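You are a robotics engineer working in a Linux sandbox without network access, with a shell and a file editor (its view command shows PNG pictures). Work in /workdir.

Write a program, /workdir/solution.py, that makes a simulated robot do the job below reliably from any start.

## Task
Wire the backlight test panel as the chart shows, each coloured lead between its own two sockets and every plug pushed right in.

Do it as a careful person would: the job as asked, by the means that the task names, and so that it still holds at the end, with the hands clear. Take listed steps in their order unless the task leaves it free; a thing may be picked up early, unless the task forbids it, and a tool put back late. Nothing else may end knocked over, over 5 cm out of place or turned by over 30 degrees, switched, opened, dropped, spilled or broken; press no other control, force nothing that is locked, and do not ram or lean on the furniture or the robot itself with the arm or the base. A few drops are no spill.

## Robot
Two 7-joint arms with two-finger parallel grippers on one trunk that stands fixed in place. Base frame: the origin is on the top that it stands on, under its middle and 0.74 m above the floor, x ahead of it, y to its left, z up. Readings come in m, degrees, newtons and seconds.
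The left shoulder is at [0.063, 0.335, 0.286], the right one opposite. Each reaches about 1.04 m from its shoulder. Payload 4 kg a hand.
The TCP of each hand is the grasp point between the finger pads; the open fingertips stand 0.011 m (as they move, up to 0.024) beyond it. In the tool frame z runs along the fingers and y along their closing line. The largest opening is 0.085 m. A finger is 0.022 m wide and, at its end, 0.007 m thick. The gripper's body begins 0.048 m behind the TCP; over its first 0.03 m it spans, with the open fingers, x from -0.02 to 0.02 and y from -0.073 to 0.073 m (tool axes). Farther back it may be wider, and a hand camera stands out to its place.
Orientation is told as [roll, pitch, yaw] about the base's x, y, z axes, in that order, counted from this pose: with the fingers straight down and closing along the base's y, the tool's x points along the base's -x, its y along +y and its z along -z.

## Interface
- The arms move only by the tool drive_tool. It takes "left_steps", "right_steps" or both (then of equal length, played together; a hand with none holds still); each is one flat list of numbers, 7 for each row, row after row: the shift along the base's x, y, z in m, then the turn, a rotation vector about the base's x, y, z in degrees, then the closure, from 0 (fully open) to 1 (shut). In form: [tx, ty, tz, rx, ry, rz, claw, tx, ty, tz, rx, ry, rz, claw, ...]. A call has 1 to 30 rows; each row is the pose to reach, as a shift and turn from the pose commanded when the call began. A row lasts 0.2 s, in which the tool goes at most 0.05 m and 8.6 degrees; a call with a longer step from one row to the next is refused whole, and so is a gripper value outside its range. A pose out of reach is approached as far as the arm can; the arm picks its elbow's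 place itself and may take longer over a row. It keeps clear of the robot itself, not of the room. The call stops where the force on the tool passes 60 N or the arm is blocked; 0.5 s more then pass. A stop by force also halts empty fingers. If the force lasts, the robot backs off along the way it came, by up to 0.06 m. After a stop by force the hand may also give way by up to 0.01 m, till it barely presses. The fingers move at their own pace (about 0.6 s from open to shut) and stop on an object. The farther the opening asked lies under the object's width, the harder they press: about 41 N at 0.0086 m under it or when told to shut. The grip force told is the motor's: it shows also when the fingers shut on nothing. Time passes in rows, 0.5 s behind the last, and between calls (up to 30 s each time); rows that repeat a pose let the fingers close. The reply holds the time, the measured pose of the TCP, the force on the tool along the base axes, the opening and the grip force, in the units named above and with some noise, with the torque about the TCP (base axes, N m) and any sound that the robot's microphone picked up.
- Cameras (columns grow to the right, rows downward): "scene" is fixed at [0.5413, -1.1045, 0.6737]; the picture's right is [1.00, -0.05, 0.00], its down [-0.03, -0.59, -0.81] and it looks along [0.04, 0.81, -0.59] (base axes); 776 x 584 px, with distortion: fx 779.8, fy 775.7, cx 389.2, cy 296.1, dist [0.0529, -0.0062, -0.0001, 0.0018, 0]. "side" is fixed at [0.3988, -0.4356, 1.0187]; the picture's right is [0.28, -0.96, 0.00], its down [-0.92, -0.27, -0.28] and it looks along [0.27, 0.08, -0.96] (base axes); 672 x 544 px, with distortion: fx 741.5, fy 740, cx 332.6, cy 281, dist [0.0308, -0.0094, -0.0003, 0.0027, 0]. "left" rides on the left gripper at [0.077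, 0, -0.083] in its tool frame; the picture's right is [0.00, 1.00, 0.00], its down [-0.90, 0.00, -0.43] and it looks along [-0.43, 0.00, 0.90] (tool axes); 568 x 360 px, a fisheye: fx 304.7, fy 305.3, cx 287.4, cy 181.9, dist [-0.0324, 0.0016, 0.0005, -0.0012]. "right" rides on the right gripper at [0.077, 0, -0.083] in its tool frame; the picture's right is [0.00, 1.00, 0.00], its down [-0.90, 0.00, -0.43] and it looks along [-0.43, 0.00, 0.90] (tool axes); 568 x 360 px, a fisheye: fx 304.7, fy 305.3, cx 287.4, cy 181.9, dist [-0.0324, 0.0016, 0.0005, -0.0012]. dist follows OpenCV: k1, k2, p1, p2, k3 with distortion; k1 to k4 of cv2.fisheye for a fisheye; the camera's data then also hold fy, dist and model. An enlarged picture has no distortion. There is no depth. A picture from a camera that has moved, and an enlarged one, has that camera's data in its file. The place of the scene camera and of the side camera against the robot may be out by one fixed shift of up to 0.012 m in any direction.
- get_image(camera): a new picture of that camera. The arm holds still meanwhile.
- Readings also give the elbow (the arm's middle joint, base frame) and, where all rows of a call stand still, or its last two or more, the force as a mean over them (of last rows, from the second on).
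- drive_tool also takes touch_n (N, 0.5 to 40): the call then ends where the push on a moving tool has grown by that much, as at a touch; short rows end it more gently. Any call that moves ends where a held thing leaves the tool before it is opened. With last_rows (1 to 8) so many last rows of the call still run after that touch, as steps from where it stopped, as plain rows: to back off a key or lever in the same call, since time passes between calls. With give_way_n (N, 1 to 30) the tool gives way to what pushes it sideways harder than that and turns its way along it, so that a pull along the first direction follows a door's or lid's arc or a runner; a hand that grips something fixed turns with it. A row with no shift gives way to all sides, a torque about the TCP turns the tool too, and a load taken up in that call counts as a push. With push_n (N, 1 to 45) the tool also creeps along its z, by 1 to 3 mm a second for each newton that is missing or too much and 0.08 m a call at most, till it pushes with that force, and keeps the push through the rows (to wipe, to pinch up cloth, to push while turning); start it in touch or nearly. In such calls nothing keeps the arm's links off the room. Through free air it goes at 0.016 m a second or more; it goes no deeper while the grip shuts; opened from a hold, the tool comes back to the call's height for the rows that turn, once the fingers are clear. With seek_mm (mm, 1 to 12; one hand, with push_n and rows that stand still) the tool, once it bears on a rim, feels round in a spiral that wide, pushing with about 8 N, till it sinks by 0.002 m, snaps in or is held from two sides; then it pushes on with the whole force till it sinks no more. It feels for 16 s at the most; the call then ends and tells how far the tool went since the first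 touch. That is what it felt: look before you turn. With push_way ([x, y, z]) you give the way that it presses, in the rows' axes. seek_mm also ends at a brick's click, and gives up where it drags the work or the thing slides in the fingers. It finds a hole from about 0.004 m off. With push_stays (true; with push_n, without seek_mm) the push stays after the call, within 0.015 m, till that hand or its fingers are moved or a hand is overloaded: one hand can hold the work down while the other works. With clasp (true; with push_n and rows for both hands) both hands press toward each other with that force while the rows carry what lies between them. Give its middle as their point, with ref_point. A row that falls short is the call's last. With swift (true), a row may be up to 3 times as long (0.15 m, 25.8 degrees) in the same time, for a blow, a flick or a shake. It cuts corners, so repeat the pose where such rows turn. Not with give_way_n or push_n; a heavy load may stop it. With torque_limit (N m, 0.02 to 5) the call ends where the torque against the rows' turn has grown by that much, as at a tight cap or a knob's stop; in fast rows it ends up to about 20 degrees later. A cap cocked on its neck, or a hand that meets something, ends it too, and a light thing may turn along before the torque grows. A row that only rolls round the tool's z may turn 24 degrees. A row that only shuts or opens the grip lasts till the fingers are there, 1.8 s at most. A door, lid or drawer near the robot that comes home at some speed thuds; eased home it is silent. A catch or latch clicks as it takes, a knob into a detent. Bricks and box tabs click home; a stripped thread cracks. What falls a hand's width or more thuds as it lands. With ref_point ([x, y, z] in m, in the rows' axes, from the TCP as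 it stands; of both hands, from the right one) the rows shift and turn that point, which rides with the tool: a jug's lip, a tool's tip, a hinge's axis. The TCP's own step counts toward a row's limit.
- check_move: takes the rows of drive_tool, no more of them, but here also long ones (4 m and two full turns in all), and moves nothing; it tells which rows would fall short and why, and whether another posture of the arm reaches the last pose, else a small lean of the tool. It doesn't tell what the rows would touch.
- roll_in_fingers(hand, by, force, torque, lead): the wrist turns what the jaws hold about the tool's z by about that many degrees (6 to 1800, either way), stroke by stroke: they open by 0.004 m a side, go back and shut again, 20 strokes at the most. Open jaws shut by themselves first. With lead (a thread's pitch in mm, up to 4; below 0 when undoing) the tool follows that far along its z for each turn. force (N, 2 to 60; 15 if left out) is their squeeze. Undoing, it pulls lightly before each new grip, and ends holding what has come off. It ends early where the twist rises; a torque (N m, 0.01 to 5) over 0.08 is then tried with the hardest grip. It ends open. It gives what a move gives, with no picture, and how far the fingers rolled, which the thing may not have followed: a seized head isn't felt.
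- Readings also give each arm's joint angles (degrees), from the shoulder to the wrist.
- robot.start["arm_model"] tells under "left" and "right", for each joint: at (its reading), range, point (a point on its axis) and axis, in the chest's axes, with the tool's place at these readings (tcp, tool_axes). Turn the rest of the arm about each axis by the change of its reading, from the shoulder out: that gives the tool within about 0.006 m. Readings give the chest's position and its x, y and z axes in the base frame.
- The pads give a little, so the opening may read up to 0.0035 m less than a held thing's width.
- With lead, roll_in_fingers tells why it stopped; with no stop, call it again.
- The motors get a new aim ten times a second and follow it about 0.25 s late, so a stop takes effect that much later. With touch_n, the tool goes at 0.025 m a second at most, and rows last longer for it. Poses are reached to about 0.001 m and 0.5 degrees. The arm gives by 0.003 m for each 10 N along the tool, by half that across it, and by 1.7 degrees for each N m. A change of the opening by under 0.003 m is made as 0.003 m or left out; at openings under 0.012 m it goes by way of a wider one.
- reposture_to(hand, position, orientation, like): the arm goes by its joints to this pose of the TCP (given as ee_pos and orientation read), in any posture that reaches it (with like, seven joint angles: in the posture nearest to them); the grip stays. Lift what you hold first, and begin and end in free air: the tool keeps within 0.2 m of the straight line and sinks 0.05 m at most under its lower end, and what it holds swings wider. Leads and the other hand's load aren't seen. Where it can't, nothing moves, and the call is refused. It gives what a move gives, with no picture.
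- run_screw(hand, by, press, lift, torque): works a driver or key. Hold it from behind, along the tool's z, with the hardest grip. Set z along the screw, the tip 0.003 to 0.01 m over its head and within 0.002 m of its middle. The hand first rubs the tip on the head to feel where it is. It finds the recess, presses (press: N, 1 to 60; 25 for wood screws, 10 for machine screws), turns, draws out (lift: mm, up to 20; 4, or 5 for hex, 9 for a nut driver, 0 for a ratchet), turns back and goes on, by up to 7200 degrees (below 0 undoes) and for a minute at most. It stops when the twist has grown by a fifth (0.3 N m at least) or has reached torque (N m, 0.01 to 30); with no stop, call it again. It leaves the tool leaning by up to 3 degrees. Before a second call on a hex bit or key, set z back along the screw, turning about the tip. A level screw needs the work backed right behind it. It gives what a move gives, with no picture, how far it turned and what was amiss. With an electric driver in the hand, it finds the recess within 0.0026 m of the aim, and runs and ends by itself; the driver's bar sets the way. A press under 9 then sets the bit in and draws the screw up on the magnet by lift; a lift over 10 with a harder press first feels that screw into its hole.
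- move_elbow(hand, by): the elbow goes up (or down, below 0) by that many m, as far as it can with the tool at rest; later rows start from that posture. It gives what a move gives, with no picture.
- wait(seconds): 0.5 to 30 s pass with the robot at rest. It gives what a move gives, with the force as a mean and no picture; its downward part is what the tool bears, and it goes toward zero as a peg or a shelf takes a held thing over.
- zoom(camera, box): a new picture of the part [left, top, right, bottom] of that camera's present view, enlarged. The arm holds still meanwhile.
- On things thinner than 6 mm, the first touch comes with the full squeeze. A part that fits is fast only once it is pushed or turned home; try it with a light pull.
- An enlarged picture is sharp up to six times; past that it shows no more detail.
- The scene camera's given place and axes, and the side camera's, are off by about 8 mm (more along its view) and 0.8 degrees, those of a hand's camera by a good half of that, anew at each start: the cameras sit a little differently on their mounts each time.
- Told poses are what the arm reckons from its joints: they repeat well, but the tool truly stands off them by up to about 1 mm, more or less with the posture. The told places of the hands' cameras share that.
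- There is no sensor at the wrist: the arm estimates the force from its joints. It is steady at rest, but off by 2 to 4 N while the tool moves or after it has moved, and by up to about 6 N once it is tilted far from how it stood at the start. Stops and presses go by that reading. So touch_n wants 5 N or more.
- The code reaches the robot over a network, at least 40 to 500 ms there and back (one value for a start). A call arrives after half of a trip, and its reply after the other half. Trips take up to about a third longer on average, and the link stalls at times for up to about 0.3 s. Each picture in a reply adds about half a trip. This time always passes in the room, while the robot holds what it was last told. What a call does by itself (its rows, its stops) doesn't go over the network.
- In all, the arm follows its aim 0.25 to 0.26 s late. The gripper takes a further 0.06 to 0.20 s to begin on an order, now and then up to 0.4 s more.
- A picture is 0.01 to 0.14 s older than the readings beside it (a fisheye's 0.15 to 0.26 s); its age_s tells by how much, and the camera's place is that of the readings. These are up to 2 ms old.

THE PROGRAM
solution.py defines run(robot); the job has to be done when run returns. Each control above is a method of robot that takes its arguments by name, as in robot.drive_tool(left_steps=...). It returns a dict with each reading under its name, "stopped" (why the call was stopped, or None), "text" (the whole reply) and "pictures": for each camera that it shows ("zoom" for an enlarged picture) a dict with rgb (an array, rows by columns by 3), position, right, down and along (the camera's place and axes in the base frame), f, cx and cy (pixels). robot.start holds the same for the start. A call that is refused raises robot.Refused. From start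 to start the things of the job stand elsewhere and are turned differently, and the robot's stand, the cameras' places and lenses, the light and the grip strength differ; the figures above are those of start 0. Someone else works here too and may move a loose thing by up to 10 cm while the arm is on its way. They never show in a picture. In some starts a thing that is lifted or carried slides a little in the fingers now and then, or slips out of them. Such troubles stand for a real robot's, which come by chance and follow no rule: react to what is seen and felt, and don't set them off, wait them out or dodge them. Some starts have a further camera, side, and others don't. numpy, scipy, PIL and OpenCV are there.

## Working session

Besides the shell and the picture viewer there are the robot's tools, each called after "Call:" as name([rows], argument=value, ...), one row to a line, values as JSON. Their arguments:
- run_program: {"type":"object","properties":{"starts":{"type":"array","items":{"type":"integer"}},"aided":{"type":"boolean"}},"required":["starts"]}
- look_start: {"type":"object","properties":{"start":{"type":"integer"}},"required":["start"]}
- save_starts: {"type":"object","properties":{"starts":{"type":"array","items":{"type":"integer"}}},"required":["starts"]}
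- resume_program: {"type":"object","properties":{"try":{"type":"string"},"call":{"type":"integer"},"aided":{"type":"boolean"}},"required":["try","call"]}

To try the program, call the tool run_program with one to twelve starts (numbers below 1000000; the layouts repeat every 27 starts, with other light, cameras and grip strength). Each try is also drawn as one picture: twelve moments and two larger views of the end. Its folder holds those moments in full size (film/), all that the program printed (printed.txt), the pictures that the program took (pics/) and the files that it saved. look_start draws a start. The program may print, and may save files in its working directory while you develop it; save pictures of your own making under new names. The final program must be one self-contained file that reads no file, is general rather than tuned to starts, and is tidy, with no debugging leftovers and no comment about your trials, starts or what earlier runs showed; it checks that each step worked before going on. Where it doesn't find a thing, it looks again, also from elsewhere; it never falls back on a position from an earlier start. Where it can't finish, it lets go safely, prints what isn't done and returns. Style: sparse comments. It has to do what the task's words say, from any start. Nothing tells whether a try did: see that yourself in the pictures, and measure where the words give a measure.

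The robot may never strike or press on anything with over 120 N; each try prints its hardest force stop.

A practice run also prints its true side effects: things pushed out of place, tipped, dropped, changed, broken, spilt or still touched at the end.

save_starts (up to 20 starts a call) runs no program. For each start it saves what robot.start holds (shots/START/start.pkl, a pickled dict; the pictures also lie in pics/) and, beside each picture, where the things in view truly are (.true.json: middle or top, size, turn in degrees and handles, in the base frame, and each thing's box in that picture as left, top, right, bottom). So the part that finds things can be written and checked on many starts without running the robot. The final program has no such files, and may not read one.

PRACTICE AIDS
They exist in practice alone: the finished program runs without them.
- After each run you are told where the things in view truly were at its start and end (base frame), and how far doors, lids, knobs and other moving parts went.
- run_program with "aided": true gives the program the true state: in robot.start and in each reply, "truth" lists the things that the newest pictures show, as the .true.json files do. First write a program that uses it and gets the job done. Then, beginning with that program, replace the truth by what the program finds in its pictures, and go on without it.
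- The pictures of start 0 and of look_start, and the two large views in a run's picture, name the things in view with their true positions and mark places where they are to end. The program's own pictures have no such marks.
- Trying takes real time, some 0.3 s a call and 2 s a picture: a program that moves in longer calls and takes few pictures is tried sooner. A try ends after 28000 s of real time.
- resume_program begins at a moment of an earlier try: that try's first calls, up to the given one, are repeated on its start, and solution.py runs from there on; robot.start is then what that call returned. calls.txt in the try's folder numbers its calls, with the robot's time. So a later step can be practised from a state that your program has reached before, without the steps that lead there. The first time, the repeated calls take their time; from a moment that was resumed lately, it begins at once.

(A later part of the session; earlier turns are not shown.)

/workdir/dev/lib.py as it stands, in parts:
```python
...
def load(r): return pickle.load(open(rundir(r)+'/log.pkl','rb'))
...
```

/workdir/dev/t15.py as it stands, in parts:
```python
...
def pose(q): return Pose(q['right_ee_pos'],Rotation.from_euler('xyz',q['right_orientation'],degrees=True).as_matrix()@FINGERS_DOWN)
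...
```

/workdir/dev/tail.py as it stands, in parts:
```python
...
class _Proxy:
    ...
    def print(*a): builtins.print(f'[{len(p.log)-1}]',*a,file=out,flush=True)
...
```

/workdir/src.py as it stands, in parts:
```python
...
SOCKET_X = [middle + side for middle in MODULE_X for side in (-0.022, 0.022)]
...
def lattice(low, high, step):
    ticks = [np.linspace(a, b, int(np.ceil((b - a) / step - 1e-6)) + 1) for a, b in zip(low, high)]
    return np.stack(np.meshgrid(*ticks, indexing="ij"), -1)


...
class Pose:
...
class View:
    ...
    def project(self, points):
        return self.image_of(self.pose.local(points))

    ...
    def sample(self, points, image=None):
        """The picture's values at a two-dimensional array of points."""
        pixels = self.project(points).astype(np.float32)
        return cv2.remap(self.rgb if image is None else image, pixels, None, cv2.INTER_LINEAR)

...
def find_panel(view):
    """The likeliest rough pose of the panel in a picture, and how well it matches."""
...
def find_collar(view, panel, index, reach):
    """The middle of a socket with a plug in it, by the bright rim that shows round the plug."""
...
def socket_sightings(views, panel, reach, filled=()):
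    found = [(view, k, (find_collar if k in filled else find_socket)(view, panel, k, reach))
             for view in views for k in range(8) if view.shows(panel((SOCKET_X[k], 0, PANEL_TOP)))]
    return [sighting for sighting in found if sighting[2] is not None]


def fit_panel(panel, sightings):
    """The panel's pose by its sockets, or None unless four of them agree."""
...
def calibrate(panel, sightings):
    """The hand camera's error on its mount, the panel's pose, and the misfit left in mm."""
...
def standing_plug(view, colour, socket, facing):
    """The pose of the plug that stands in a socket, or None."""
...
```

```bash
cd /workdir && sed -n 960,1400p solution.py
```

```text
            raise Setback(f"a {colour} plug did not come up freely")
        behind = self.panel.local(high.p)[1] + 0.06
        if behind > 0.01:
            self.arm.line(high.shifted(-behind * self.panel.y), 0.02)

    def put_down(self, colour, anchor):
        clear = self.panel.local(self.arm.aim.p)
        self.arm.line(Pose(self.panel((clear[0], min(clear[1], -0.07), max(clear[2], 0.12))),
                           self.arm.aim.R), 0.015, touch_n=8)
        for tool in self.free_spots(colour, anchor, 0.2)[:5]:
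            with suppress(OutOfReach):
                self.arm.move(raised(tool, 0.1), 0.025, then=[tool])
                self.arm.line(raised(tool, 0.03), 0.02)
                self.arm.line(tool, 0.005, touch_n=6)
                break
        self.let_go()

    def lay_out(self, colour, outward=0.0):
        """Lifts the lead by the held plug till it hangs free, and lays it along the open table."""
        middle = np.mean([SOCKET_X[k] for k in range(8) if self.wiring[k] == colour])
        landing = self.panel((0.5 * middle - 0.15, -0.13, 0))
        if not self.arm.line(raised(self.arm.aim, 0.1), 0.01, touch_n=8):
            raise Setback(f"the {colour} lead is caught")
        spots = [tool for tool in self.free_spots(colour, landing, 0.3)
                 if (tool.p - landing) @ self.panel.x > 0.1]
        for tool in spots[:8]:
            high = Pose(landing + 0.1 * (tool.p - landing) + 0.38 * UP, tool.R)
            far = high.shifted(outward * (0.15 * UP - self.panel.y))
            with suppress(OutOfReach):
                self.arm.move(far, 0.01, then=[high, tool], touch_n=10)
                for pose in (high, raised(tool, 0.2), raised(tool, 0.03)):
                    self.arm.line(pose, 0.012)
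                self.arm.line(tool, 0.005, touch_n=6)
                return self.let_go()
        raise Setback(f"there is no room for the {colour} lead")

    def let_go(self):
        """Opens the fingers and draws the hand back and up."""
        self.arm.grip(max(0.022, self.arm.reading("opening")))
        self.arm.line(self.arm.aim.shifted(-0.05 * self.arm.aim.z), 0.012)
        self.arm.line(self.arm.aim.shifted(0.08 * UP - 0.03 * self.arm.aim.z))

    def draw_out(self, colour, views, stroke):
        """Draws a cord that runs under the board to the front, by the plug beside the board."""
        found = [plug for plug, doubt in self.loose_plugs(views, colour) if doubt < 3]
        if not found:
            raise Setback(f"no {colour} plug is in sight")
        rough = max(found, key=lambda plug: abs(self.panel.local(plug.p)[0]))
        plug, clutter = self.look_closely(colour, rough)
        boot = plug(-UP * (BODY + BOOT)) * (1, 1, 0)
        end = np.sign(self.panel.local(boot)[0])
        foot, way = self.panel(FRONT_FOOT * (end, 1, 1)), self.panel.R @ unit((0.35 * end, -1, 0))
        taut = min(np.linalg.norm(boot - foot), 0.18 - stroke)
        bend = np.degrees(np.arctan2(np.cross(plug.z, way)[2], plug.z @ way))

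        def drawn(tool, share):
            return [Pose(foot + length * way + 0.014 * UP, turn(UP, share * bend)) @ tool.shifted(-boot)
                    for length in (taut, taut + stroke)]

        def is_free(path):
            sweep = [pose(hand_points(0.02)) for pose in steps(self.arm.aim, path[0], 0.02, 10)]
            return (all(self.arm.spans(pose.shifted(-0.05 * pose.z)) for pose in path)
                    and self.room_for(np.vstack(sweep)) > 0.003
                    and self.arm.route(path) == (False, False))

        self.grasp(colour, plug, clutter, lambda tool, _: drawn(tool, 0))
        paths = [drawn(self.arm.aim, share) for share in (1, 0.75, 0.5, 0.25, 0)]
        self.arm.line(self.arm.aim.shifted(0.008 * UP), 0.004)
        for pose in next(filter(is_free, paths), paths[-1]):
            self.arm.line(pose, 0.004, touch_n=20)
        self.arm.line(self.arm.measured().shifted(-0.004 * way - 0.008 * UP), 0.004)
        self.let_go()

    def reach_end(self, arm, end, place):
        """Sets one finger's pad beside an end of the panel; gives the tool in the panel's frame."""
        arm.set_opening(FULL_OPENING)
        for yaw, tilt, lean, x, y in END_HOLDS:
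            R = turn(UP, end * yaw) @ turn(Y, end * tilt) @ turn(X, lean) @ axes(-UP, Y)
            corner = R @ (-FINGER_HALF, end * FULL_OPENING / 2, OPEN_FINGER_TIP)
            tool = Pose((end * x, y, 0) - corner, R)
            first, last = (panel @ tool.shifted(0.005 * end * X) for panel in (self.panel, place))
            if max(arm.stretch(first), arm.stretch(last)) < FULL_STRETCH:
                with suppress(OutOfReach):
                    arm.move(raised(first, 0.11), then=[first, last])
                    arm.line(first.shifted(0.02 * UP), 0.015)
                    arm.line(first, 0.005)
                    return tool
        raise OutOfReach("an end of the panel is out of reach")

    def restore_panel(self):
        """Takes the panel between both hands and sets it back in its place."""
        there = self.place.shifted(0.006 * self.place.y)
        tools = {}
        try:
            for arm, end in ((self.helper, -1), (self.arm, 1)):
                tools[arm] = self.reach_end(arm, end, there)
            self.carry_panel(tools, self.panel, there)
            self.panel = self.place
        finally:
            self.move_both({arm: arm.measured().shifted(np.copysign(0.008, tool.p[0]) * there.x)
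                            for arm, tool in tools.items()}, 8)
            for arm in tools:
                arm.line(raised(arm.aim, 0.1), 0.02)
            self.park_helper()

    def carry_panel(self, tools, here, there):
        """Moves the panel with its front raised, so that the front feet clear a cord."""
        def hold(panel, lift, count):
            shifts = {arm: ahead[arm] + lift * (UP - 0.13 * outward[arm]) for arm in tools}
            ran = self.move_both({arm: panel @ tools[arm].shifted(shifts[arm]) for arm in tools}, count)
            felt = {arm: panel.R.T @ (arm.reading("contact_force") - idle[arm]) for arm in tools}
            if not ran or sum(felt[arm] @ outward[arm] for arm in tools) < CLASP / 2:
                raise Setback("the hands have no hold of the panel")
            return felt

        idle = {arm: arm.reading("contact_force") for arm in tools}
        outward = {arm: np.sign(tool.p[0]) * X for arm, tool in tools.items()}
        # The arms bend, so each is aimed ahead until it presses squarely and hard enough.
        ahead = {arm: -0.008 * outward[arm] for arm in tools}
        for _ in range(3):
            for arm, force in hold(here, 0, 6).items():
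                ahead[arm] += ARM_GIVE * (force - CLASP * outward[arm] - 2 * UP)
            excess = max(1, max(map(np.linalg.norm, ahead.values())) / MOST_GIVE)
            ahead = {arm: ahead[arm] / excess for arm in tools}
        # Swinging about one rear foot first asks the least friction of the pads.
        swung = there.shifted(min(here(REAR_FEET) - there(REAR_FEET), key=np.linalg.norm))
        hold(here, 0.029, 9)
        hold(swung, 0.027, 12)
        hold(there, 0.022, 6)
        hold(there, 0.006, 8)

    def move_both(self, goals, count):
        """Moves each arm to its goal in so many rows; tells whether all of them ran."""
        rows = {}
        for arm, goal in goals.items():
            change = Rotation.from_matrix(goal.R @ arm.aim.R.T).as_rotvec(degrees=True)
            rows |= arm.rows([Pose(arm.aim.p + t * (goal.p - arm.aim.p), turn(change, t) @ arm.aim.R)
                              for t in np.linspace(0, 1, count + 1)[1:]])
        reply = self.robot.drive_tool(**rows) if rows else None
        return all([arm.note(reply, goal) for arm, goal in goals.items()])

    def free_lead(self, pinned, views):
        """The panel's end comes along when the cord is drawn, and is then lifted back over it."""
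        self.freeing += 1
        self.place = self.place or self.panel
        feet = FRONT_FOOT * [(1, 1, 1), (-1, 1, 1)]
        advance = np.max((self.place(feet) - self.panel(feet)) @ self.panel.y)
        if pinned and advance < 0.036:
            self.draw_out(pinned[0], views, 0.05 - advance)
        elif advance > 0.018:
            self.restore_panel()
        else:
            self.place = None

    def see_held(self, colour, half):
        """Takes a picture of the held plug, and brings its pose in the tool's frame up to date."""
        if not self.arm.holds_plug():
            raise Setback(f"a {colour} plug slipped out")
        view = self.zoom((self.arm.aim @ self.held)(-UP * 0.004), half)
        tool = view.told @ self.mount.inverse()
        guess = tool @ squared(self.held)
        rolled = [guess @ Pose(R=turn(UP, roll)) for roll in (-20, 20, 45)]
        slid = [guess.nudged((0, 0, shift, 0, tilt, 0))
                for shift in (-0.006, 0, 0.006) for tilt in (-0.25, 0, 0.25)]
        tight, loose = (1, 1, 1, 2, 6, 5), (3, 1, 3, 3, 12, 20)
        plug, share = fit_plug([view], colour, guess, tight, clear_of_pads)
        for guesses, slack, poor in ((rolled, tight, 0.8), (slid, loose, 0.62)):
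            if share < poor:
                other = best_fit([view], colour, guesses, slack, clear_of_pads)
                if other[1] > max(0.82, share + 0.1):
                    plug, share = other
        if share < 0.45:
            raise Setback(f"a {colour} plug sits badly in the fingers")
        self.held = tool.inverse() @ plug
        return view

    def insert(self, colour, index):
        self.arm.move(self.upright(self.held, self.socket(index, 0.06, 0.05)), 0.025,
                      then=[self.upright(self.held, self.socket(index))])
        if not socket_sightings([self.see_held(colour, 0.06)], self.panel, 0.004, self.seated):
            raise Setback("the panel has moved")
        self.seat(colour, index)

    def seat(self, colour, index):
        self.doubtful.add(index)
        self.confirmed.discard(index)
        for attempt in range(3):
            home, in_sight = self.aim_at(colour, index)
            if attempt or index in self.redone or not in_sight:
                for reach in (0.02 if self.redone.count(index) < 2 else 0.033, 0.033):
                    self.sweep(home, reach)
                    home, in_sight = self.aim_at(colour, index)
                    if in_sight:
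                        break
            if self.enter(home):
                self.press_home(home)
                self.seated.add(index)
                return self.let_go()
        raise Setback(f"a {colour} plug did not find its socket")

    def aim_at(self, colour, index):
        """Hovers over the socket; gives the pose that seats the plug, and whether the hole shows."""
        self.arm.line(self.upright(self.held, self.socket(index, PIN + 0.012, -0.003)), 0.012)
        hole = find_socket(self.see_held(colour, 0.03), self.panel, index, 0.005)
        return self.upright(self.held, self.socket(index) if hole is None else hole), hole is not None

    def sweep(self, home, reach):
        """Brushes cords away from the socket with the pin, so that none is trapped under the plug."""
        middle, hand = home.shifted((PIN + 0.001) * UP), hand_points(2 * BODY_HALF)
        path = [self.arm.aim]
        for bearing in range(0, 360, 90):
            way = turn(UP, bearing) @ self.panel.y
            stroke = steps(middle, middle.shifted(reach * way), 0.004, 5)
            path += steps(path[-1], middle, 0.004, 5)
            path += itertools.takewhile(lambda pose: self.room_for(pose(hand)) > -0.002, stroke)
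            path += steps(path[-1], path[-1].shifted(0.008 * UP), 0.004, 5)
            path += steps(path[-1], middle.shifted(0.008 * UP), 0.008, 5)
        self.arm.play(path, touch_n=9)

    def enter(self, home):
        """Sets the pin into the socket, feeling for it if it lands on the rim."""
        def is_in():
            return self.arm.measured().p[2] - home.p[2] < PIN - 0.005

        self.arm.heard = ""
        self.arm.line(home.shifted((PIN + 0.003) * UP), 0.005)
        self.arm.line(home.shifted(0.005 * UP), 0.002, touch_n=16)
        if not is_in() and self.arm.holds_plug():
            self.arm.line(Pose(self.arm.measured().p + 0.001 * UP, home.R), 0.004)
            self.arm.play([self.arm.aim] * 2, push_n=12, push_way=[0, 0, -1], seek_mm=4)
            self.arm.aim = self.arm.measured()
        return is_in() and self.arm.holds_plug()

    def press_home(self, home):
        """Pushes harder step by step till the plug snaps home; tells whether it did."""
        start = Pose(self.arm.measured().p, home.R)
        depth, step, force = 0.0, 0.007, 0.0
        while force < 42 and depth < 0.045:
            snapped = "snap" in self.arm.heard
            depth += step
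            # The wrist gives under the push; leaning against that keeps the pin from binding.
            lean = turn(self.panel.x, -0.04 * (force + 8))
            ran = self.arm.line(Pose(start.p - depth * UP, lean @ start.R), 0.003)
            force = self.arm.reading("contact_force")[2]
            if not ran or snapped or ("snap" in self.arm.heard and force > 18):
                break
            step = 0.004
        self.arm.line(Pose(self.arm.measured().p, home.R), 0.008)
        return "snap" in self.arm.heard

    def close_on(self, tool):
        """Comes in from the front and shuts the fingers on a standing plug."""
        self.arm.set_opening(0.022)
        self.arm.move(tool.shifted(0.05 * UP - 0.08 * tool.z), then=[tool])
        self.arm.line(tool.shifted(-0.04 * tool.z))
        self.arm.line(tool, 0.008)
        self.arm.grip(0)
        self.arm.heard = ""

    def push_again(self, plug):
        """Takes a plug that has not snapped in by its boot, and presses on its shoulders."""
        tool = self.upright(USUAL_HOLD, plug.p)
        corner = plug((0, 0, -BODY - 0.002)) + 0.002 * self.panel.y
        tool = tool.shifted(corner - tool((-FINGER_HALF, 0, FINGER_TIP)))
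        self.close_on(tool)
        self.press_home(tool.shifted((PANEL_TOP - plug.p[2]) * UP))
        self.let_go()

    def pull_out(self, index, place):
        tool = self.upright(USUAL_HOLD, place)
        self.doubtful.add(index)
        self.close_on(tool)
        self.arm.line(Pose(tool.p + 0.028 * UP, turn(self.panel.x, 1) @ tool.R), 0.003)
        if self.arm.reading("contact_force")[2] < -10 or not self.arm.holds_plug():
            self.arm.line(tool.shifted(0.004 * UP), 0.003)
            self.let_go()
            raise Setback(f"the plug in {SOCKET_NAMES[index]} did not come out")
        self.held = USUAL_HOLD
        self.seated.discard(index)
        self.doubtful.discard(index)

    def plug_in(self, index, views):
        """The pose of the plug that the pictures show in a socket, the middle one of them."""
        found = []
        for view in views:
            collar = find_collar(view, self.panel, index, 0.003)
            socket = self.socket(index) if collar is None else collar
            found.append(standing_plug(view, self.wiring[index], socket, self.panel.y))
        found = sorted(filter(None, found), key=lambda plug: plug.p[2])
        return found[(len(found) - 1) // 2] if found else None

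    def inspect(self):
        """Looks how the doubtful plugs stand in their sockets, and sees to those that are proud."""
        def is_home(index):
            return standing[index] is not None and standing[index].p[2] - PANEL_TOP < 0.001

        for module, x in enumerate(MODULE_X):
            standing = {k: None for k in self.doubtful if k // 2 == module}
            views = []
            for eye in ((0.03, -0.18, 0.23), (0.09, -0.16, 0.25), (-0.05, -0.15, 0.27)):
                if all(map(is_home, standing)):
                    break
                with suppress(OutOfReach):
                    views.append(self.look(self.panel(eye + x * X), self.panel((x, 0, 0.06)), 0.05))
                    standing = {k: self.plug_in(k, views) for k in standing}
            for k, plug in standing.items():
                self.doubtful.remove(k)
                if plug is not None:
                    self.seated.add(k)
                    if is_home(k):
                        self.confirmed.add(k)
                    else:
                        self.confirmed.discard(k)
                        if self.redone.count(k) < 4:
                            return self.reseat(k, plug)
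                elif any(find_socket(view, self.panel, k, 0.004) is not None for view in views):
                    self.seated.discard(k)

    def reseat(self, index, plug):
        """A plug that has snapped in and still stands proud has a cord under it."""
        self.redone.append(index)
        self.doubtful.add(index)
        if plug.p[2] - PANEL_TOP > 0.0045 and self.redone.count(index) % 2:
            return self.push_again(plug)
        with self.carrying(self.wiring[index]):
            self.pull_out(index, plug.p)
            self.seat(self.wiring[index], index)

    @contextmanager
    def carrying(self, colour):
        """Lays the plug on the table if a step fails while it is held."""
        try:
            yield
        except Setback:
            if self.arm.holds_plug():
                mates = [self.socket(k) for k in self.seated if self.wiring[k] == colour]
                lying = [self.panel(piece.mean(0)) for piece in self.cords[colour]]
                self.put_down(colour, (mates + lying + [self.panel.p])[0])
            raise

    def plug_next(self, views):
        rough, index = self.choose(views)
        colour = self.wiring[index]
        covered = len(self.cords[colour]) > 1 and len(self.open_sockets(colour)) == 2
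        self.failures.append(middle_of(rough))
        with self.carrying(colour):
            self.pick(colour, *self.look_closely(colour, rough), index)
            if covered and colour not in self.untangled:
                self.untangled.add(colour)
                self.lay_out(colour)
            else:
                self.insert(colour, index)
        self.failures.pop()
        self.inspect()

    def start_over(self, index):
        """Fetches a plug that can't be had by the other end of its lead."""
        with self.carrying(self.wiring[index]):
            self.pull_out(index, self.socket(index))
            self.lay_out(self.wiring[index], outward=0.22)

    def next_step(self, views):
        """Does what the table calls for next; tells whether nothing is left to do."""
        pinned = [colour for colour in HUES if self.pinned(colour)]
        lone = [k for k in self.seated if self.open_sockets(self.wiring[k])]
        if self.doubtful:
            self.inspect()
        elif (pinned or self.place) and self.freeing < 10:
            self.free_lead(pinned, views)
        elif lone and self.setbacks % 3 == 2:
            self.start_over(lone[0])
        elif self.open_sockets():
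            self.plug_next(views)
        else:
            self.doubtful = set(range(8))
            self.inspect()
            return not self.doubtful and not self.open_sockets()
        return False

    def park_helper(self):
        aside = self.helper.shoulder + (0.33, -0.05, 0.1)
        self.helper.move(Pose(aside, turn(UP, 20) @ FINGERS_DOWN))

    def prepare(self):
        self.park_helper()
        self.measure_panel()
        self.study_chart()

    def wire(self):
        outlooks = ((0.0, -0.11), (-0.1, -0.14), (0.1, -0.14), (0.0, -0.05))
        for _ in range(60):
            try:
                if self.setbacks > 12 or self.next_step(self.survey(*outlooks[self.setbacks % 4])):
                    return
                self.setbacks = 0
            except (Setback, self.robot.Refused) as setback:
                print(f"Trying again: {setback}.")
                self.setbacks += 1
                self.withdraw()

    def withdraw(self):
        if self.arm.closure > 0 and self.arm.aim.p[2] < 0.14:
            self.let_go()

    def report(self):
        done = self.seated & self.confirmed - self.doubtful
        for k, name in enumerate(SOCKET_NAMES):
            if k not in self.seated:
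                print(f"Not done: {name} has no plug.")
            elif k not in done:
                print(f"Not done: the plug in {name} was not seen to be right in.")
        if len(done) == len(SOCKET_NAMES):
            print("All four leads are wired as the chart shows.")


def run(robot):
    job = Job(robot)
    try:
        job.prepare()
        job.wire()
    except (Setback, robot.Refused) as trouble:
        print(f"Giving up: {trouble}.")
        job.withdraw()
    job.report()
```

Call:
run_program(starts=[249,250,244,252,245,247], aided=false)

```text
start 249: the program ran to its end; ended at 677 s after 526 calls; force stops 0; side effects: none; picture: runs/056_start249/film.png
truly, at the start (base frame, m): red patch lead middle [0.722, -0.446, 0.003]; red banana plug middle [0.582, -0.336, 0.006], turned 109.0 degrees; red banana plug middle [0.862, -0.557, 0.006], turned 121.0 degrees; yellow patch lead middle [0.603, -0.234, 0.003]; yellow banana plug middle [0.517, -0.077, 0.006], turned 119.0 degrees; yellow banana plug middle [0.69, -0.39, 0.006], turned 111.0 degrees; green patch lead middle [0.529, -0.382, 0.003]; green banana plug middle [0.419, -0.241, 0.006], turned 90.0 degrees; green banana plug middle [0.639, -0.522, 0.006], turned 83.0 degrees; blue patch lead middle [0.605, -0.432, 0.003]; blue banana plug middle [0.484, -0.3, 0.006], turned -148.0 degrees; blue banana plug middle [0.728, -0.561, 0.006], turned 145.0 degrees
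truly, at the end (base frame, m): red patch lead middle [0.634, -0.218, 0.089]; red banana plug middle [0.565, -0.174, 0.054], turned -135.0 degrees; red banana plug middle [0.637, -0.244, 0.054], turned -136.0 degrees; yellow patch lead middle [0.753, -0.303, 0.127]; yellow banana plug middle [0.669, -0.274, 0.054], turned 46.0 degrees; yellow banana plug middle [0.781, -0.382, 0.054], turned 140.0 degrees; green patch lead middle [0.756, -0.338, 0.137]; green banana plug middle [0.709, -0.313, 0.054], turned 136.0 degrees; green banana plug middle [0.813, -0.413, 0.054], turned -133.0 degrees; blue patch lead middle [0.691, -0.272, 0.125]; blue banana plug middle [0.597, -0.205, 0.054], turned 50.0 degrees; blue banana plug middle [0.741, -0.344, 0.054], turned 138.0 degrees; green lithium cell middle [0.906, -0.654, 0.038], turned -70.0 degrees; green lithium cell middle [0.937, -0.623, 0.038], turned -33.0 degrees; green lithium cell middle [0.931, -0.68, 0.038], turned -46.0 degrees; green lithium cell middle [0.962, -0.648, 0.038], turned -59.0 degrees
Trying again: a yellow plug did not come up freely.
All four leads are wired as the chart shows.

start 250: the program ran to its end; ended at 653 s after 524 calls; force stops 0; side effects: none; picture: runs/056_start250/film.png
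truly, at the start (base frame, m): red patch lead middle [0.595, -0.433, 0.003]; red banana plug middle [0.463, -0.312, 0.006], turned 123.0 degrees; red banana plug middle [0.726, -0.554, 0.006], turned 129.0 degrees; yellow patch lead middle [0.741, -0.381, 0.002]; yellow banana plug middle [0.584, -0.295, 0.006], turned 129.0 degrees; yellow banana plug middle [0.897, -0.467, 0.007], turned 152.0 degrees; green patch lead middle [0.5, -0.433, 0.003]; green banana plug middle [0.376, -0.304, 0.006], turned 120.0 degrees; green banana plug middle [0.624, -0.561, 0.006], turned 116.0 degrees; blue patch lead middle [0.565, -0.306, 0.003]; blue banana plug middle [0.438, -0.182, 0.006], turned 159.0 degrees; blue banana plug middle [0.692, -0.431, 0.006], turned 169.0 degrees
truly, at the end (base frame, m): red patch lead middle [0.652, -0.193, 0.128]; red banana plug middle [0.574, -0.172, 0.054], turned 45.0 degrees; red banana plug middle [0.644, -0.243, 0.054], turned 135.0 degrees; yellow patch lead middle [0.758, -0.341, 0.131]; yellow banana plug middle [0.675, -0.275, 0.054], turned 44.0 degrees; yellow banana plug middle [0.784, -0.386, 0.054], turned -135.0 degrees; green patch lead middle [0.753, -0.348, 0.141]; green banana plug middle [0.714, -0.315, 0.054], turned 134.0 degrees; green banana plug middle [0.815, -0.418, 0.054], turned -135.0 degrees; blue patch lead middle [0.699, -0.269, 0.126]; blue banana plug middle [0.605, -0.203, 0.054], turned 44.0 degrees; blue banana plug middle [0.745, -0.346, 0.054], turned -135.0 degrees; green lithium cell middle [0.906, -0.654, 0.038], turned -70.0 degrees; green lithium cell middle [0.937, -0.623, 0.038], turned -33.0 degrees; green lithium cell middle [0.931, -0.68, 0.038], turned -46.0 degrees; green lithium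 cell middle [0.962, -0.648, 0.038], turned -59.0 degrees
All four leads are wired as the chart shows.

start 244: the program ran to its end; ended at 664 s after 463 calls; force stops 0; side effects: none; picture: runs/056_start244/film.png
truly, at the start (base frame, m): red patch lead middle [0.693, -0.445, 0.003]; red banana plug middle [0.566, -0.319, 0.006], turned 119.0 degrees; red banana plug middle [0.82, -0.57, 0.006], turned 126.0 degrees; yellow patch lead middle [0.609, -0.27, 0.003]; yellow banana plug middle [0.503, -0.127, 0.008], turned 127.0 degrees; yellow banana plug middle [0.714, -0.414, 0.006], turned 120.0 degrees; green patch lead middle [0.611, -0.483, 0.003]; green banana plug middle [0.478, -0.364, 0.006], turned 115.0 degrees; green banana plug middle [0.744, -0.602, 0.006], turned 142.0 degrees; blue patch lead middle [0.587, -0.417, 0.003]; blue banana plug middle [0.511, -0.255, 0.006], turned 133.0 degrees; blue banana plug middle [0.662, -0.579, 0.006], turned -66.0 degrees
truly, at the end (base frame, m): red patch lead middle [0.622, -0.226, 0.07]; red banana plug middle [0.575, -0.174, 0.054], turned -45.0 degrees; red banana plug middle [0.646, -0.245, 0.054], turned -136.0 degrees; yellow patch lead middle [0.761, -0.309, 0.134]; yellow banana plug middle [0.677, -0.275, 0.054], turned 44.0 degrees; yellow banana plug middle [0.788, -0.385, 0.054], turned -137.0 degrees; green patch lead middle [0.752, -0.338, 0.112]; green banana plug middle [0.717, -0.315, 0.054], turned 135.0 degrees; green banana plug middle [0.82, -0.416, 0.054], turned -134.0 degrees; blue patch lead middle [0.691, -0.283, 0.133]; blue banana plug middle [0.606, -0.205, 0.055], turned 45.0 degrees; blue banana plug middle [0.748, -0.346, 0.054], turned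 137.0 degrees; green lithium cell middle [0.906, -0.654, 0.038], turned -70.0 degrees; green lithium cell middle [0.937, -0.623, 0.038], turned -33.0 degrees; green lithium cell middle [0.931, -0.68, 0.038], turned -46.0 degrees; green lithium cell middle [0.962, -0.648, 0.038], turned -59.0 degrees
All four leads are wired as the chart shows.

start 252: the program ran to its end; ended at 580 s after 436 calls; force stops 0; side effects: none; picture: runs/056_start252/film.png
truly, at the start (base frame, m): red patch lead middle [0.589, -0.406, 0.003]; red banana plug middle [0.461, -0.299, 0.006], turned -24.0 degrees; red banana plug middle [0.696, -0.542, 0.006], turned -20.0 degrees; yellow patch lead middle [0.585, -0.291, 0.003]; yellow banana plug middle [0.458, -0.182, 0.006], turned 43.0 degrees; yellow banana plug middle [0.703, -0.405, 0.006], turned 47.0 degrees; green patch lead middle [0.515, -0.331, 0.003]; green banana plug middle [0.403, -0.195, 0.006], turned 64.0 degrees; green banana plug middle [0.639, -0.454, 0.006], turned -40.0 degrees; blue patch lead middle [0.565, -0.28, 0.004]; blue banana plug middle [0.474, -0.126, 0.006], turned 77.0 degrees; blue banana plug middle [0.66, -0.432, 0.006], turned 143.0 degrees; backlight test panel middle [0.704, -0.272, 0.028], turned -46.0 degrees
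truly, at the end (base frame, m): red patch lead middle [0.639, -0.209, 0.125]; red banana plug middle [0.562, -0.17, 0.054], turned 134.0 degrees; red banana plug middle [0.632, -0.241, 0.054], turned 44.0 degrees; yellow patch lead middle [0.736, -0.296, 0.13]; yellow banana plug middle [0.663, -0.273, 0.054], turned 134.0 degrees; yellow banana plug middle [0.772, -0.384, 0.054], turned -137.0 degrees; green patch lead middle [0.759, -0.328, 0.131]; green banana plug middle [0.803, -0.416, 0.054], turned 45.0 degrees; green banana plug middle [0.702, -0.313, 0.054], turned -136.0 degrees; blue patch lead middle [0.688, -0.266, 0.125]; blue banana plug middle [0.593, -0.201, 0.054], turned 44.0 degrees; blue banana plug middle [0.733, -0.344, 0.054], turned -135.0 degrees; green lithium cell middle [0.906, -0.654, 0.038], turned -70.0 degrees; green lithium cell middle [0.937, -0.623, 0.038], turned -33.0 degrees; green lithium cell middle [0.931, -0.68, 0.038], turned -46.0 degrees; green lithium cell middle [0.962, -0.648, 0.038], turned -59.0 degrees
All four leads are wired as the chart shows.

start 245: the program ran to its end; ended at 541 s after 425 calls; force stops 0; side effects: none; picture: runs/056_start245/film.png
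truly, at the start (base frame, m): red patch lead middle [0.655, -0.548, 0.003]; red banana plug middle [0.508, -0.447, 0.006], turned 129.0 degrees; red banana plug middle [0.802, -0.649, 0.006], turned 137.0 degrees; yellow patch lead middle [0.625, -0.411, 0.003]; yellow banana plug middle [0.516, -0.278, 0.006], turned 48.0 degrees; yellow banana plug middle [0.742, -0.54, 0.006], turned -174.0 degrees; green patch lead middle [0.516, -0.502, 0.003]; green banana plug middle [0.397, -0.369, 0.006], turned 115.0 degrees; green banana plug middle [0.636, -0.634, 0.006], turned 114.0 degrees; blue patch lead middle [0.581, -0.362, 0.004]; blue banana plug middle [0.51, -0.199, 0.006], turned 28.0 degrees; blue banana plug middle [0.661, -0.521, 0.006], turned -129.0 degrees; wiring chart middle [0.837, -0.224, 0.133], turned -45.0 degrees; backlight test panel middle [0.731, -0.365, 0.028], turned -46.0 degrees
truly, at the end (base frame, m): red patch lead middle [0.624, -0.255, 0.126]; red banana plug middle [0.59, -0.262, 0.054], turned 45.0 degrees; red banana plug middle [0.659, -0.334, 0.054], turned -135.0 degrees; yellow patch lead middle [0.766, -0.419, 0.087]; yellow banana plug middle [0.69, -0.366, 0.054], turned 42.0 degrees; yellow banana plug middle [0.799, -0.478, 0.054], turned -136.0 degrees; green patch lead middle [0.758, -0.429, 0.097]; green banana plug middle [0.729, -0.406, 0.054], turned 134.0 degrees; green banana plug middle [0.829, -0.509, 0.054], turned -135.0 degrees; blue patch lead middle [0.712, -0.359, 0.13]; blue banana plug middle [0.62, -0.294, 0.054], turned 44.0 degrees; blue banana plug middle [0.76, -0.437, 0.054], turned -136.0 degrees; green lithium cell middle [0.906, -0.725, 0.038], turned -70.0 degrees; green lithium cell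 middle [0.937, -0.694, 0.038], turned -33.0 degrees; green lithium cell middle [0.931, -0.75, 0.038], turned -46.0 degrees; green lithium cell middle [0.962, -0.719, 0.038], turned -59.0 degrees
Trying again: a green plug did not come up freely.
All four leads are wired as the chart shows.

start 247: the program ran to its end; ended at 497 s after 409 calls; force stops 0; side effects: none; picture: runs/056_start247/film.png
truly, at the start (base frame, m): red patch lead middle [0.631, -0.461, 0.003]; red banana plug middle [0.531, -0.312, 0.006], turned -65.0 degrees; red banana plug middle [0.752, -0.592, 0.006], turned 71.0 degrees; yellow patch lead middle [0.569, -0.31, 0.003]; yellow banana plug middle [0.425, -0.204, 0.006], turned 158.0 degrees; yellow banana plug middle [0.713, -0.415, 0.006], turned 166.0 degrees; green patch lead middle [0.559, -0.472, 0.003]; green banana plug middle [0.448, -0.332, 0.006], turned 109.0 degrees; green banana plug middle [0.669, -0.612, 0.006], turned 108.0 degrees; blue patch lead middle [0.549, -0.369, 0.003]; blue banana plug middle [0.404, -0.266, 0.006], turned 179.0 degrees; blue banana plug middle [0.695, -0.471, 0.006], turned 178.0 degrees
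truly, at the end (base frame, m): red patch lead middle [0.643, -0.209, 0.139]; red banana plug middle [0.573, -0.18, 0.054], turned 47.0 degrees; red banana plug middle [0.643, -0.251, 0.054], turned 134.0 degrees; yellow patch lead middle [0.745, -0.311, 0.137]; yellow banana plug middle [0.674, -0.282, 0.054], turned 134.0 degrees; yellow banana plug middle [0.784, -0.393, 0.054], turned -136.0 degrees; green patch lead middle [0.759, -0.341, 0.131]; green banana plug middle [0.714, -0.322, 0.054], turned 135.0 degrees; green banana plug middle [0.815, -0.424, 0.054], turned -135.0 degrees; blue patch lead middle [0.667, -0.266, 0.107]; blue banana plug middle [0.604, -0.211, 0.054], turned 135.0 degrees; blue banana plug middle [0.745, -0.353, 0.054], turned -134.0 degrees; green lithium cell middle [0.906, -0.654, 0.038], turned -70.0 degrees; green lithium cell middle [0.937, -0.623, 0.038], turned -33.0 degrees; green lithium cell middle [0.931, -0.68, 0.038], turned -46.0 degrees; green lithium cell middle [0.962, -0.648, 0.038], turned -59.0 degrees
All four leads are wired as the chart shows.
```

```bash
cd /workdir && diff <(grep -v '# DEV' src.py) solution.py && echo same; ls runs/056_start244 runs/056_start244/film; ls runs/056_start244/pics | tail -30; tail -30 runs/056_start244/calls.txt | cut -c1-160
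```

```text
same
runs/056_start244:
calls.txt
film
film.png
pics
printed.txt
solution.py

runs/056_start244/film:
00_0s.png
01_24s.png
02_60s.png
03_84s.png
04_120s.png
05_153s.png
06_214s.png
07_266s.png
08_373s.png
09_463s.png
10_605s.png
11_664s.png
448_zoom.json
448_zoom.png
452_zoom.json
452_zoom.png
453_zoom.json
453_zoom.png
457_zoom.json
457_zoom.png
461_zoom.json
461_zoom.png
466_zoom.json
466_zoom.png
474_zoom.json
474_zoom.png
477_zoom.json
477_zoom.png
492_zoom.json
492_zoom.png
496_zoom.json
496_zoom.png
497_zoom.json
497_zoom.png
501_zoom.json
501_zoom.png
505_zoom.json
505_zoom.png
509_zoom.json
509_zoom.png
513_zoom.json
513_zoom.png
434 631.9 s drive_tool
435 633.3 s drive_tool
436 634.9 s drive_tool
437 636.9 s drive_tool
438 638.6 s drive_tool
439 638.9 s check_move
440 640.5 s drive_tool
441 641.7 s wait
442 642.0 s zoom
443 642.6 s check_move
444 645.1 s drive_tool
445 646.3 s wait
446 646.6 s zoom
447 647.0 s zoom
448 647.9 s check_move
449 650.5 s drive_tool
450 651.7 s wait
451 652.0 s zoom
452 652.6 s check_move
453 654.2 s drive_tool
454 655.5 s wait
455 655.7 s zoom
456 656.5 s check_move
457 658.0 s drive_tool
458 659.3 s wait
459 659.6 s zoom
460 660.3 s check_move
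461 661.8 s drive_tool
462 663.1 s wait
463 663.4 s zoom
```

View /workdir/runs/056_start244/film.png

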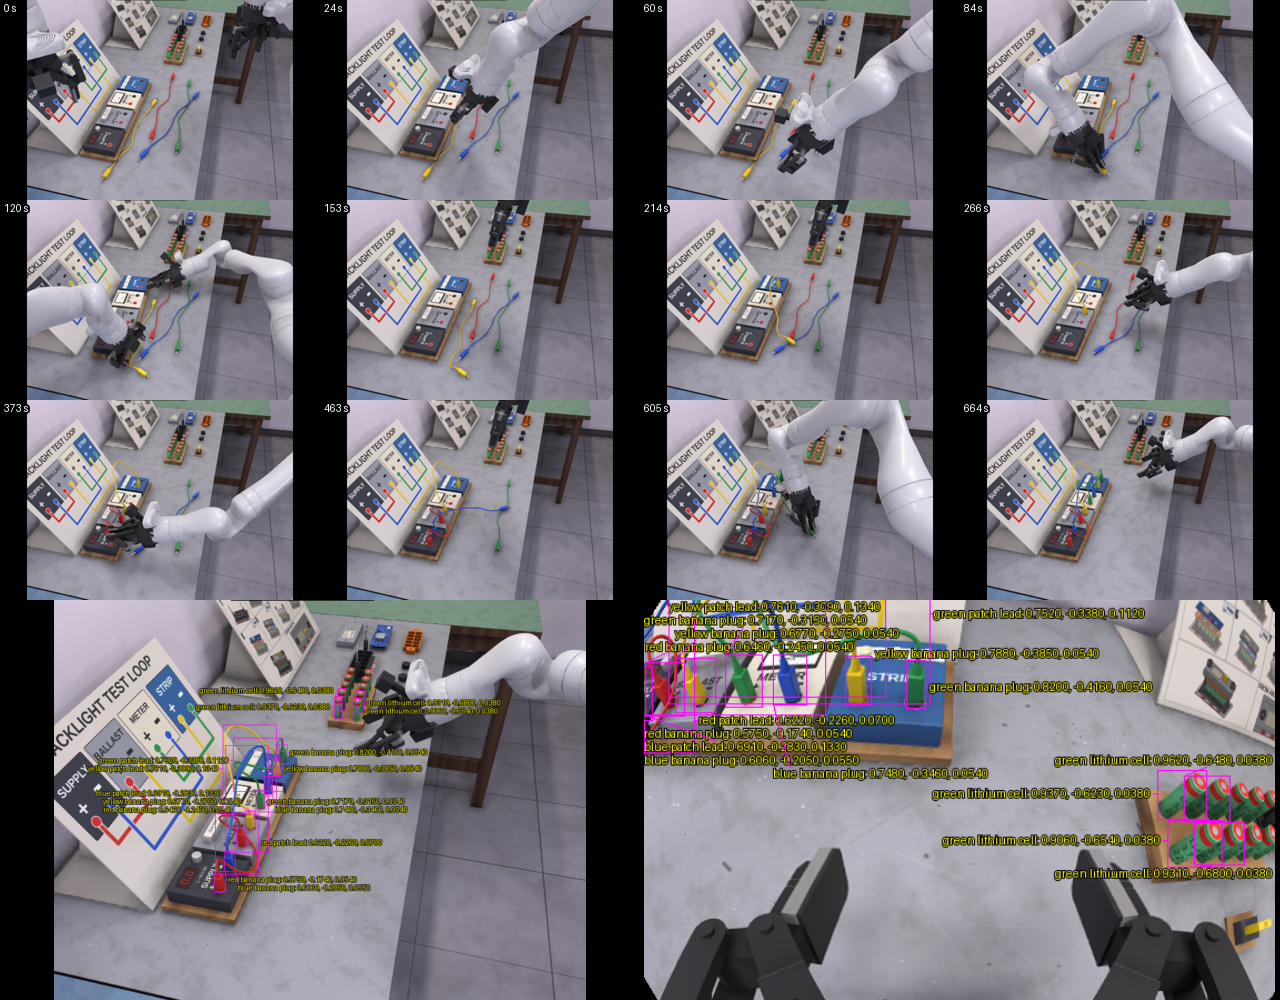

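View /workdir/runs/056_start244/pics/501_zoom.png

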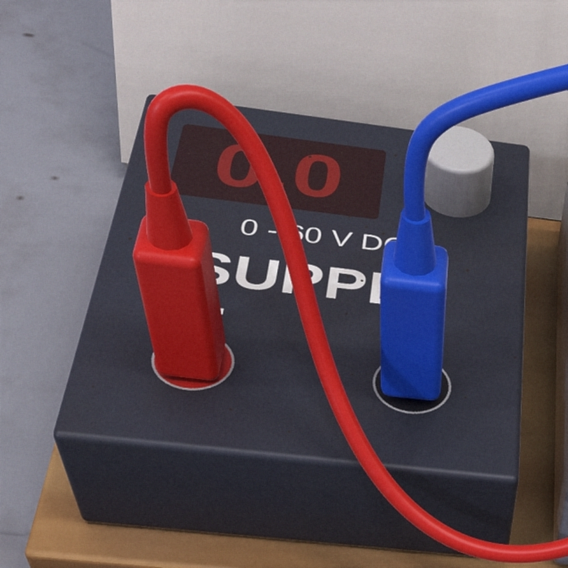

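```bash
cd /workdir && cat dev/lib.py && cat dev/mont.py && cat dev/sh2.py && cat runs/056_start244/pics/501_zoom.json && ls runs/056_start244/pics/*.png | xargs -n1 basename | tr '\n' ' '; cat dev/tail.py; cat dev/mk.sh
```

```text
import sys,pickle,glob,cv2,numpy as np; sys.path[:0]=['/workdir','/workdir/dev']
from mont import mont
np.set_printoptions(suppress=True,precision=4,linewidth=200)
def rundir(r): return sorted(glob.glob(f'/workdir/runs/*{r}'))[-1] if r!='-' else sorted(glob.glob('/workdir/runs/*'))[-1]
def load(r): return pickle.load(open(rundir(r)+'/log.pkl','rb'))
import functools
@functools.lru_cache(None)
def _files(r):
    F=sorted(f for f in glob.glob(rundir(r)+'/pics/*.png') if not f.split('/')[-1].startswith('000_'))
    F.sort(key=lambda f:int(f.split('/')[-1].split('_')[0]))
    I=[i for i,e in enumerate(load(r)) if i and e[3]['pictures']]
    F=F[len(F)-len(I):]
    return dict(zip(I,F))
def img(r,i): return cv2.imread(_files(r)[i])
def pic(r,L,i): return dict(list(L[i][3]['pictures'].values())[0],rgb=img(r,i)[:,:,::-1])
import sys,cv2,numpy as np
def mont(ims,out,cols=3,W=568,labels=None):
    t=[]
    for i,im in enumerate(ims):
        s=W/max(im.shape[:2]); im=cv2.resize(im,None,fx=s,fy=s,interpolation=cv2.INTER_AREA if s<1 else cv2.INTER_LINEAR); t.append(im)
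    H=max(i.shape[0] for i in t); o=np.zeros((H*((len(t)+cols-1)//cols),W*min(cols,len(t)),3),np.uint8)
    for i,im in enumerate(t):
        y,x=i//cols*H,i%cols*W; o[y:y+im.shape[0],x:x+im.shape[1]]=im
        if labels: cv2.putText(o,str(labels[i]),(x+3,y+14),0,0.5,(0,255,255),1)
    cv2.imwrite(out,o)
if __name__=='__main__':
    fs=sys.argv[4:]; mont([cv2.imread(f) for f in fs],sys.argv[1],int(sys.argv[2]),int(sys.argv[3]),[f.split('/')[-1] for f in fs])
# sh2.py cols W run:idx,idx run:idx ...
from lib import *
ims=[];labs=[]
for a in sys.argv[3:]:
    r,I=a.split(':')
    for i in I.split(','): ims.append(img(r,int(i))); labs.append(f'{r[-7:]} {i}')
mont(ims,'/workdir/out/a.jpg',int(sys.argv[1]),int(sys.argv[2]),labs)
{"position": [0.485, -0.3395, 0.23], "right": [0.6991, -0.7002, 0.1448], "down": [-0.5751, -0.6709, -0.4683], "along": [0.425, 0.2441, -0.8717], "f": 1198.2, "cx": 592.7, "cy": 749.3, "age_s": 0.24}000_left.png 000_right.png 000_scene.png 000_side.png 007_zoom.png 008_right.png 013_zoom.png 018_zoom.png 023_zoom.png 028_zoom.png 033_zoom.png 037_zoom.png 042_zoom.png 046_zoom.png 051_zoom.png 052_zoom.png 057_zoom.png 062_zoom.png 068_zoom.png 086_zoom.png 087_zoom.png 092_right.png 093_zoom.png 094_zoom.png 128_zoom.png 129_zoom.png 134_zoom.png 135_zoom.png 139_zoom.png 144_zoom.png 150_zoom.png 158_zoom.png 162_zoom.png 176_zoom.png 181_zoom.png 182_zoom.png 186_zoom.png 190_zoom.png 196_zoom.png 204_zoom.png 207_zoom.png 223_zoom.png 227_zoom.png 228_zoom.png 232_zoom.png 237_zoom.png 242_zoom.png 250_zoom.png 253_zoom.png 268_zoom.png 273_zoom.png 274_zoom.png 278_zoom.png 282_zoom.png 288_zoom.png 295_zoom.png 299_zoom.png 314_zoom.png 318_zoom.png 319_zoom.png 323_zoom.png 327_zoom.png 334_zoom.png 342_zoom.png 346_zoom.png 359_zoom.png 364_zoom.png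 365_zoom.png 369_zoom.png 373_zoom.png 378_zoom.png 386_zoom.png 389_zoom.png 403_zoom.png 407_zoom.png 408_zoom.png 412_zoom.png 416_zoom.png 421_zoom.png 429_zoom.png 432_zoom.png 448_zoom.png 452_zoom.png 453_zoom.png 457_zoom.png 461_zoom.png 466_zoom.png 474_zoom.png 477_zoom.png 492_zoom.png 496_zoom.png 497_zoom.png 501_zoom.png 505_zoom.png 509_zoom.png 513_zoom.png 

import pickle, sys, traceback
_run = run
_jobs = []
_init = Job.__init__
def _new(self, robot): _jobs.append(self); _init(self, robot)
Job.__init__ = _new
def _plain(v):
    if isinstance(v, Pose): return ('#Pose', v.p.tolist(), v.R.tolist())
    if isinstance(v, np.ndarray): return ('#arr', (v[::25] if v.size > 150 else v).tolist())
    if isinstance(v, np.generic): return v.item()
    if isinstance(v, View): return ('#View', {k: _plain(x) for k, x in v.data.items() if k != 'rgb'}, v.rgb.shape)
    if isinstance(v, (Arm, Job)): return ('#' + type(v).__name__, {k: _plain(x) for k, x in v.__dict__.items() if k not in ('robot', 'reply') and not (isinstance(x, np.ndarray) and x.size > 500)})
    if isinstance(v, (list, tuple)): return type(v)(_plain(x) for x in v)
    if isinstance(v, dict): return {k: _plain(x) for k, x in v.items()}
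    if isinstance(v, set): return set(v)
    return v
class _Proxy:
    def __init__(s, r): s.r=r; s.start=r.start; s.Refused=r.Refused; s.log=[('start','',{},r.start)]; s.states=[]
    def __getattr__(s, name):
        def f(**k):
            tag='/'.join(x.name for x in traceback.extract_stack()[:-1] if x.filename.endswith('solution.py') and x.name not in('run','wire','<listcomp>','zoom','play','plug_next'))
            state=_plain(_jobs[0]) if _jobs else None
            r=getattr(s.r,name)(**k); q=dict(r)
            s.states.append(state)
            q['pictures']={c:dict(p,rgb=None) for c,p in r['pictures'].items()}
            s.log.append((name,tag,k,q)); return r
        return f
def run(robot):
    global print
    p=_Proxy(robot); out=open('out.txt','w'); import builtins
    np.set_printoptions(suppress=True,precision=4,linewidth=200)
    def print(*a): builtins.print(f'[{len(p.log)-1}]',*a,file=out,flush=True)
    try: _run(p)
    except Exception: print(traceback.format_exc()); builtins.print('EXC')
    finally:
        p.log[0]=('start','',{},dict(robot.start,pictures={c:dict(q,rgb=None) for c,q in robot.start['pictures'].items()})); pickle.dump(p.log,open('log.pkl','wb')); pickle.dump(p.states,open('states.pkl','wb'))
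cd /workdir; cat src.py $1 dev/tail.py > solution.py; python3 -c "import solution"
```

```bash
cd /workdir/dev && cat > t50.py <<'E'
# t50.py RUNGLOB : heights of plugs in the final inspection pictures of clean runs
import json,os
from lib import *
import src as S
def P(f):
    d=json.load(open(f[:-4]+'.json')); d['rgb']=cv2.imread(f)[:,:,::-1]; return d
def setup(d):
    F=sorted((f for f in glob.glob(d+'/pics/*.png') if not os.path.basename(f).startswith('000_')),key=lambda f:int(os.path.basename(f).split('_')[0]))
    panel=S.find_panel(S.View(P(F[1])))[1]
    shifts=S.lattice((-0.02,-0.02,0),(0.02,0.02,0),0.02).reshape(-1,3)
    views=[S.View(P(F[i])) for i in (0,2,3,4,5)]; si=[]
    for v in views: si+=max((S.socket_sightings([v],panel@S.Pose(s),0.016) for s in shifts),key=len)
    err,panel,_=S.calibrate(panel,si)
    table=panel(S.lattice((-0.18,-0.08,0),(-0.02,-0.045,0),0.002)[:,:,0]); g=np.median(views[1].sample(table),axis=(0,1)); white=g/g[1]
    for i in (6,7): si+=3*S.socket_sightings([S.View(P(F[i]),err,white)],panel,0.008)
    err,panel,_=S.calibrate(panel,si)
    return F,err,white,panel
W='red blue red yellow green blue yellow green'.split()
def height(v,panel,k):
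    c=S.find_collar(v,panel,k,0.003); s=panel((S.SOCKET_X[k],0,S.PANEL_TOP)) if c is None else c
    p=S.standing_plug(v,W[k],s,panel.y)
    return None if p is None else round(1000*(p.p[2]-S.PANEL_TOP),2)
if __name__=='__main__':
  for d in sorted(glob.glob('/workdir/runs/'+sys.argv[1])):
    F,err,white,panel=setup(d)
    V=[S.View(P(f),err,white) for f in F[-12:]]
    sv=[i for i,v in enumerate(V) if v.pose.p[2]>0.4][-2:]
    p2=S.fit_panel(panel,S.socket_sightings([V[i] for i in sv],panel,0.008,set(range(8))))
    if p2 is None: print(d,'no panel'); continue
    out={k:[] for k in range(8)}
    for v in V[sv[-1]+1:]:
        m=int(np.argmin([np.linalg.norm(v.project(p2((x,0,0.06)))-284) for x in S.MODULE_X]))
        for k in (2*m,2*m+1): out[k].append(height(v,p2,k))
    print(d[-12:],[[None if x is None else float(x) for x in o] for o in out.values()])
E
python3 t50.py '056_*'; cd ../runs/056_start244/pics; python3 /workdir/dev/mont.py /workdir/out/a.jpg 3 450 346_zoom.png 359_zoom.png 501_zoom.png; sed -n '296,325p' ../calls.txt | tr '\n' ';'
```

```text
056_start244 [[-0.01], [0.81], [-0.28], [-0.13], [0.16], [-0.11], [-0.34], [-0.26]]
056_start245 [[0.29], [-0.38], [-0.46], [-0.34], [-0.09], [-0.66], [-0.06], [-0.2]]
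056_start247 [[-0.04], [-0.34], [-0.41], [-0.3], [0.12], [-0.17], [-0.22], [-0.26]]
056_start249 [[0.04], [-0.43], [0.31], [-0.38], [-0.01], [-0.25], [0.14], [-0.23]]
056_start250 [[-0.1], [-0.32], [-0.66], [-0.49], [0.02], [-0.28], [-0.29], [-0.26]]
056_start252 [[0.17], [-0.34], [-0.59], [-0.54], [0.03], [-0.23], [0.22], [-0.14]]
296 429.7 s check_move;297 434.1 s drive_tool;298 435.5 s drive_tool;299 436.8 s wait;300 437.0 s zoom;301 439.4 s drive_tool;302 440.7 s wait;303 441.0 s zoom;304 442.6 s drive_tool;305 445.1 s drive_tool;306 446.5 s drive_tool;307 447.9 s drive_tool;308 449.3 s drive_tool;309 450.7 s drive_tool;310 452.3 s drive_tool;311 454.2 s drive_tool;312 456.0 s drive_tool;313 456.3 s check_move;314 457.8 s drive_tool;315 459.1 s wait;316 459.4 s zoom;317 459.9 s check_move;318 463.3 s drive_tool;319 464.5 s wait;320 464.8 s zoom;321 465.2 s zoom;322 466.5 s check_move;323 469.4 s drive_tool;324 470.6 s wait;325 470.9 s zoom;
```

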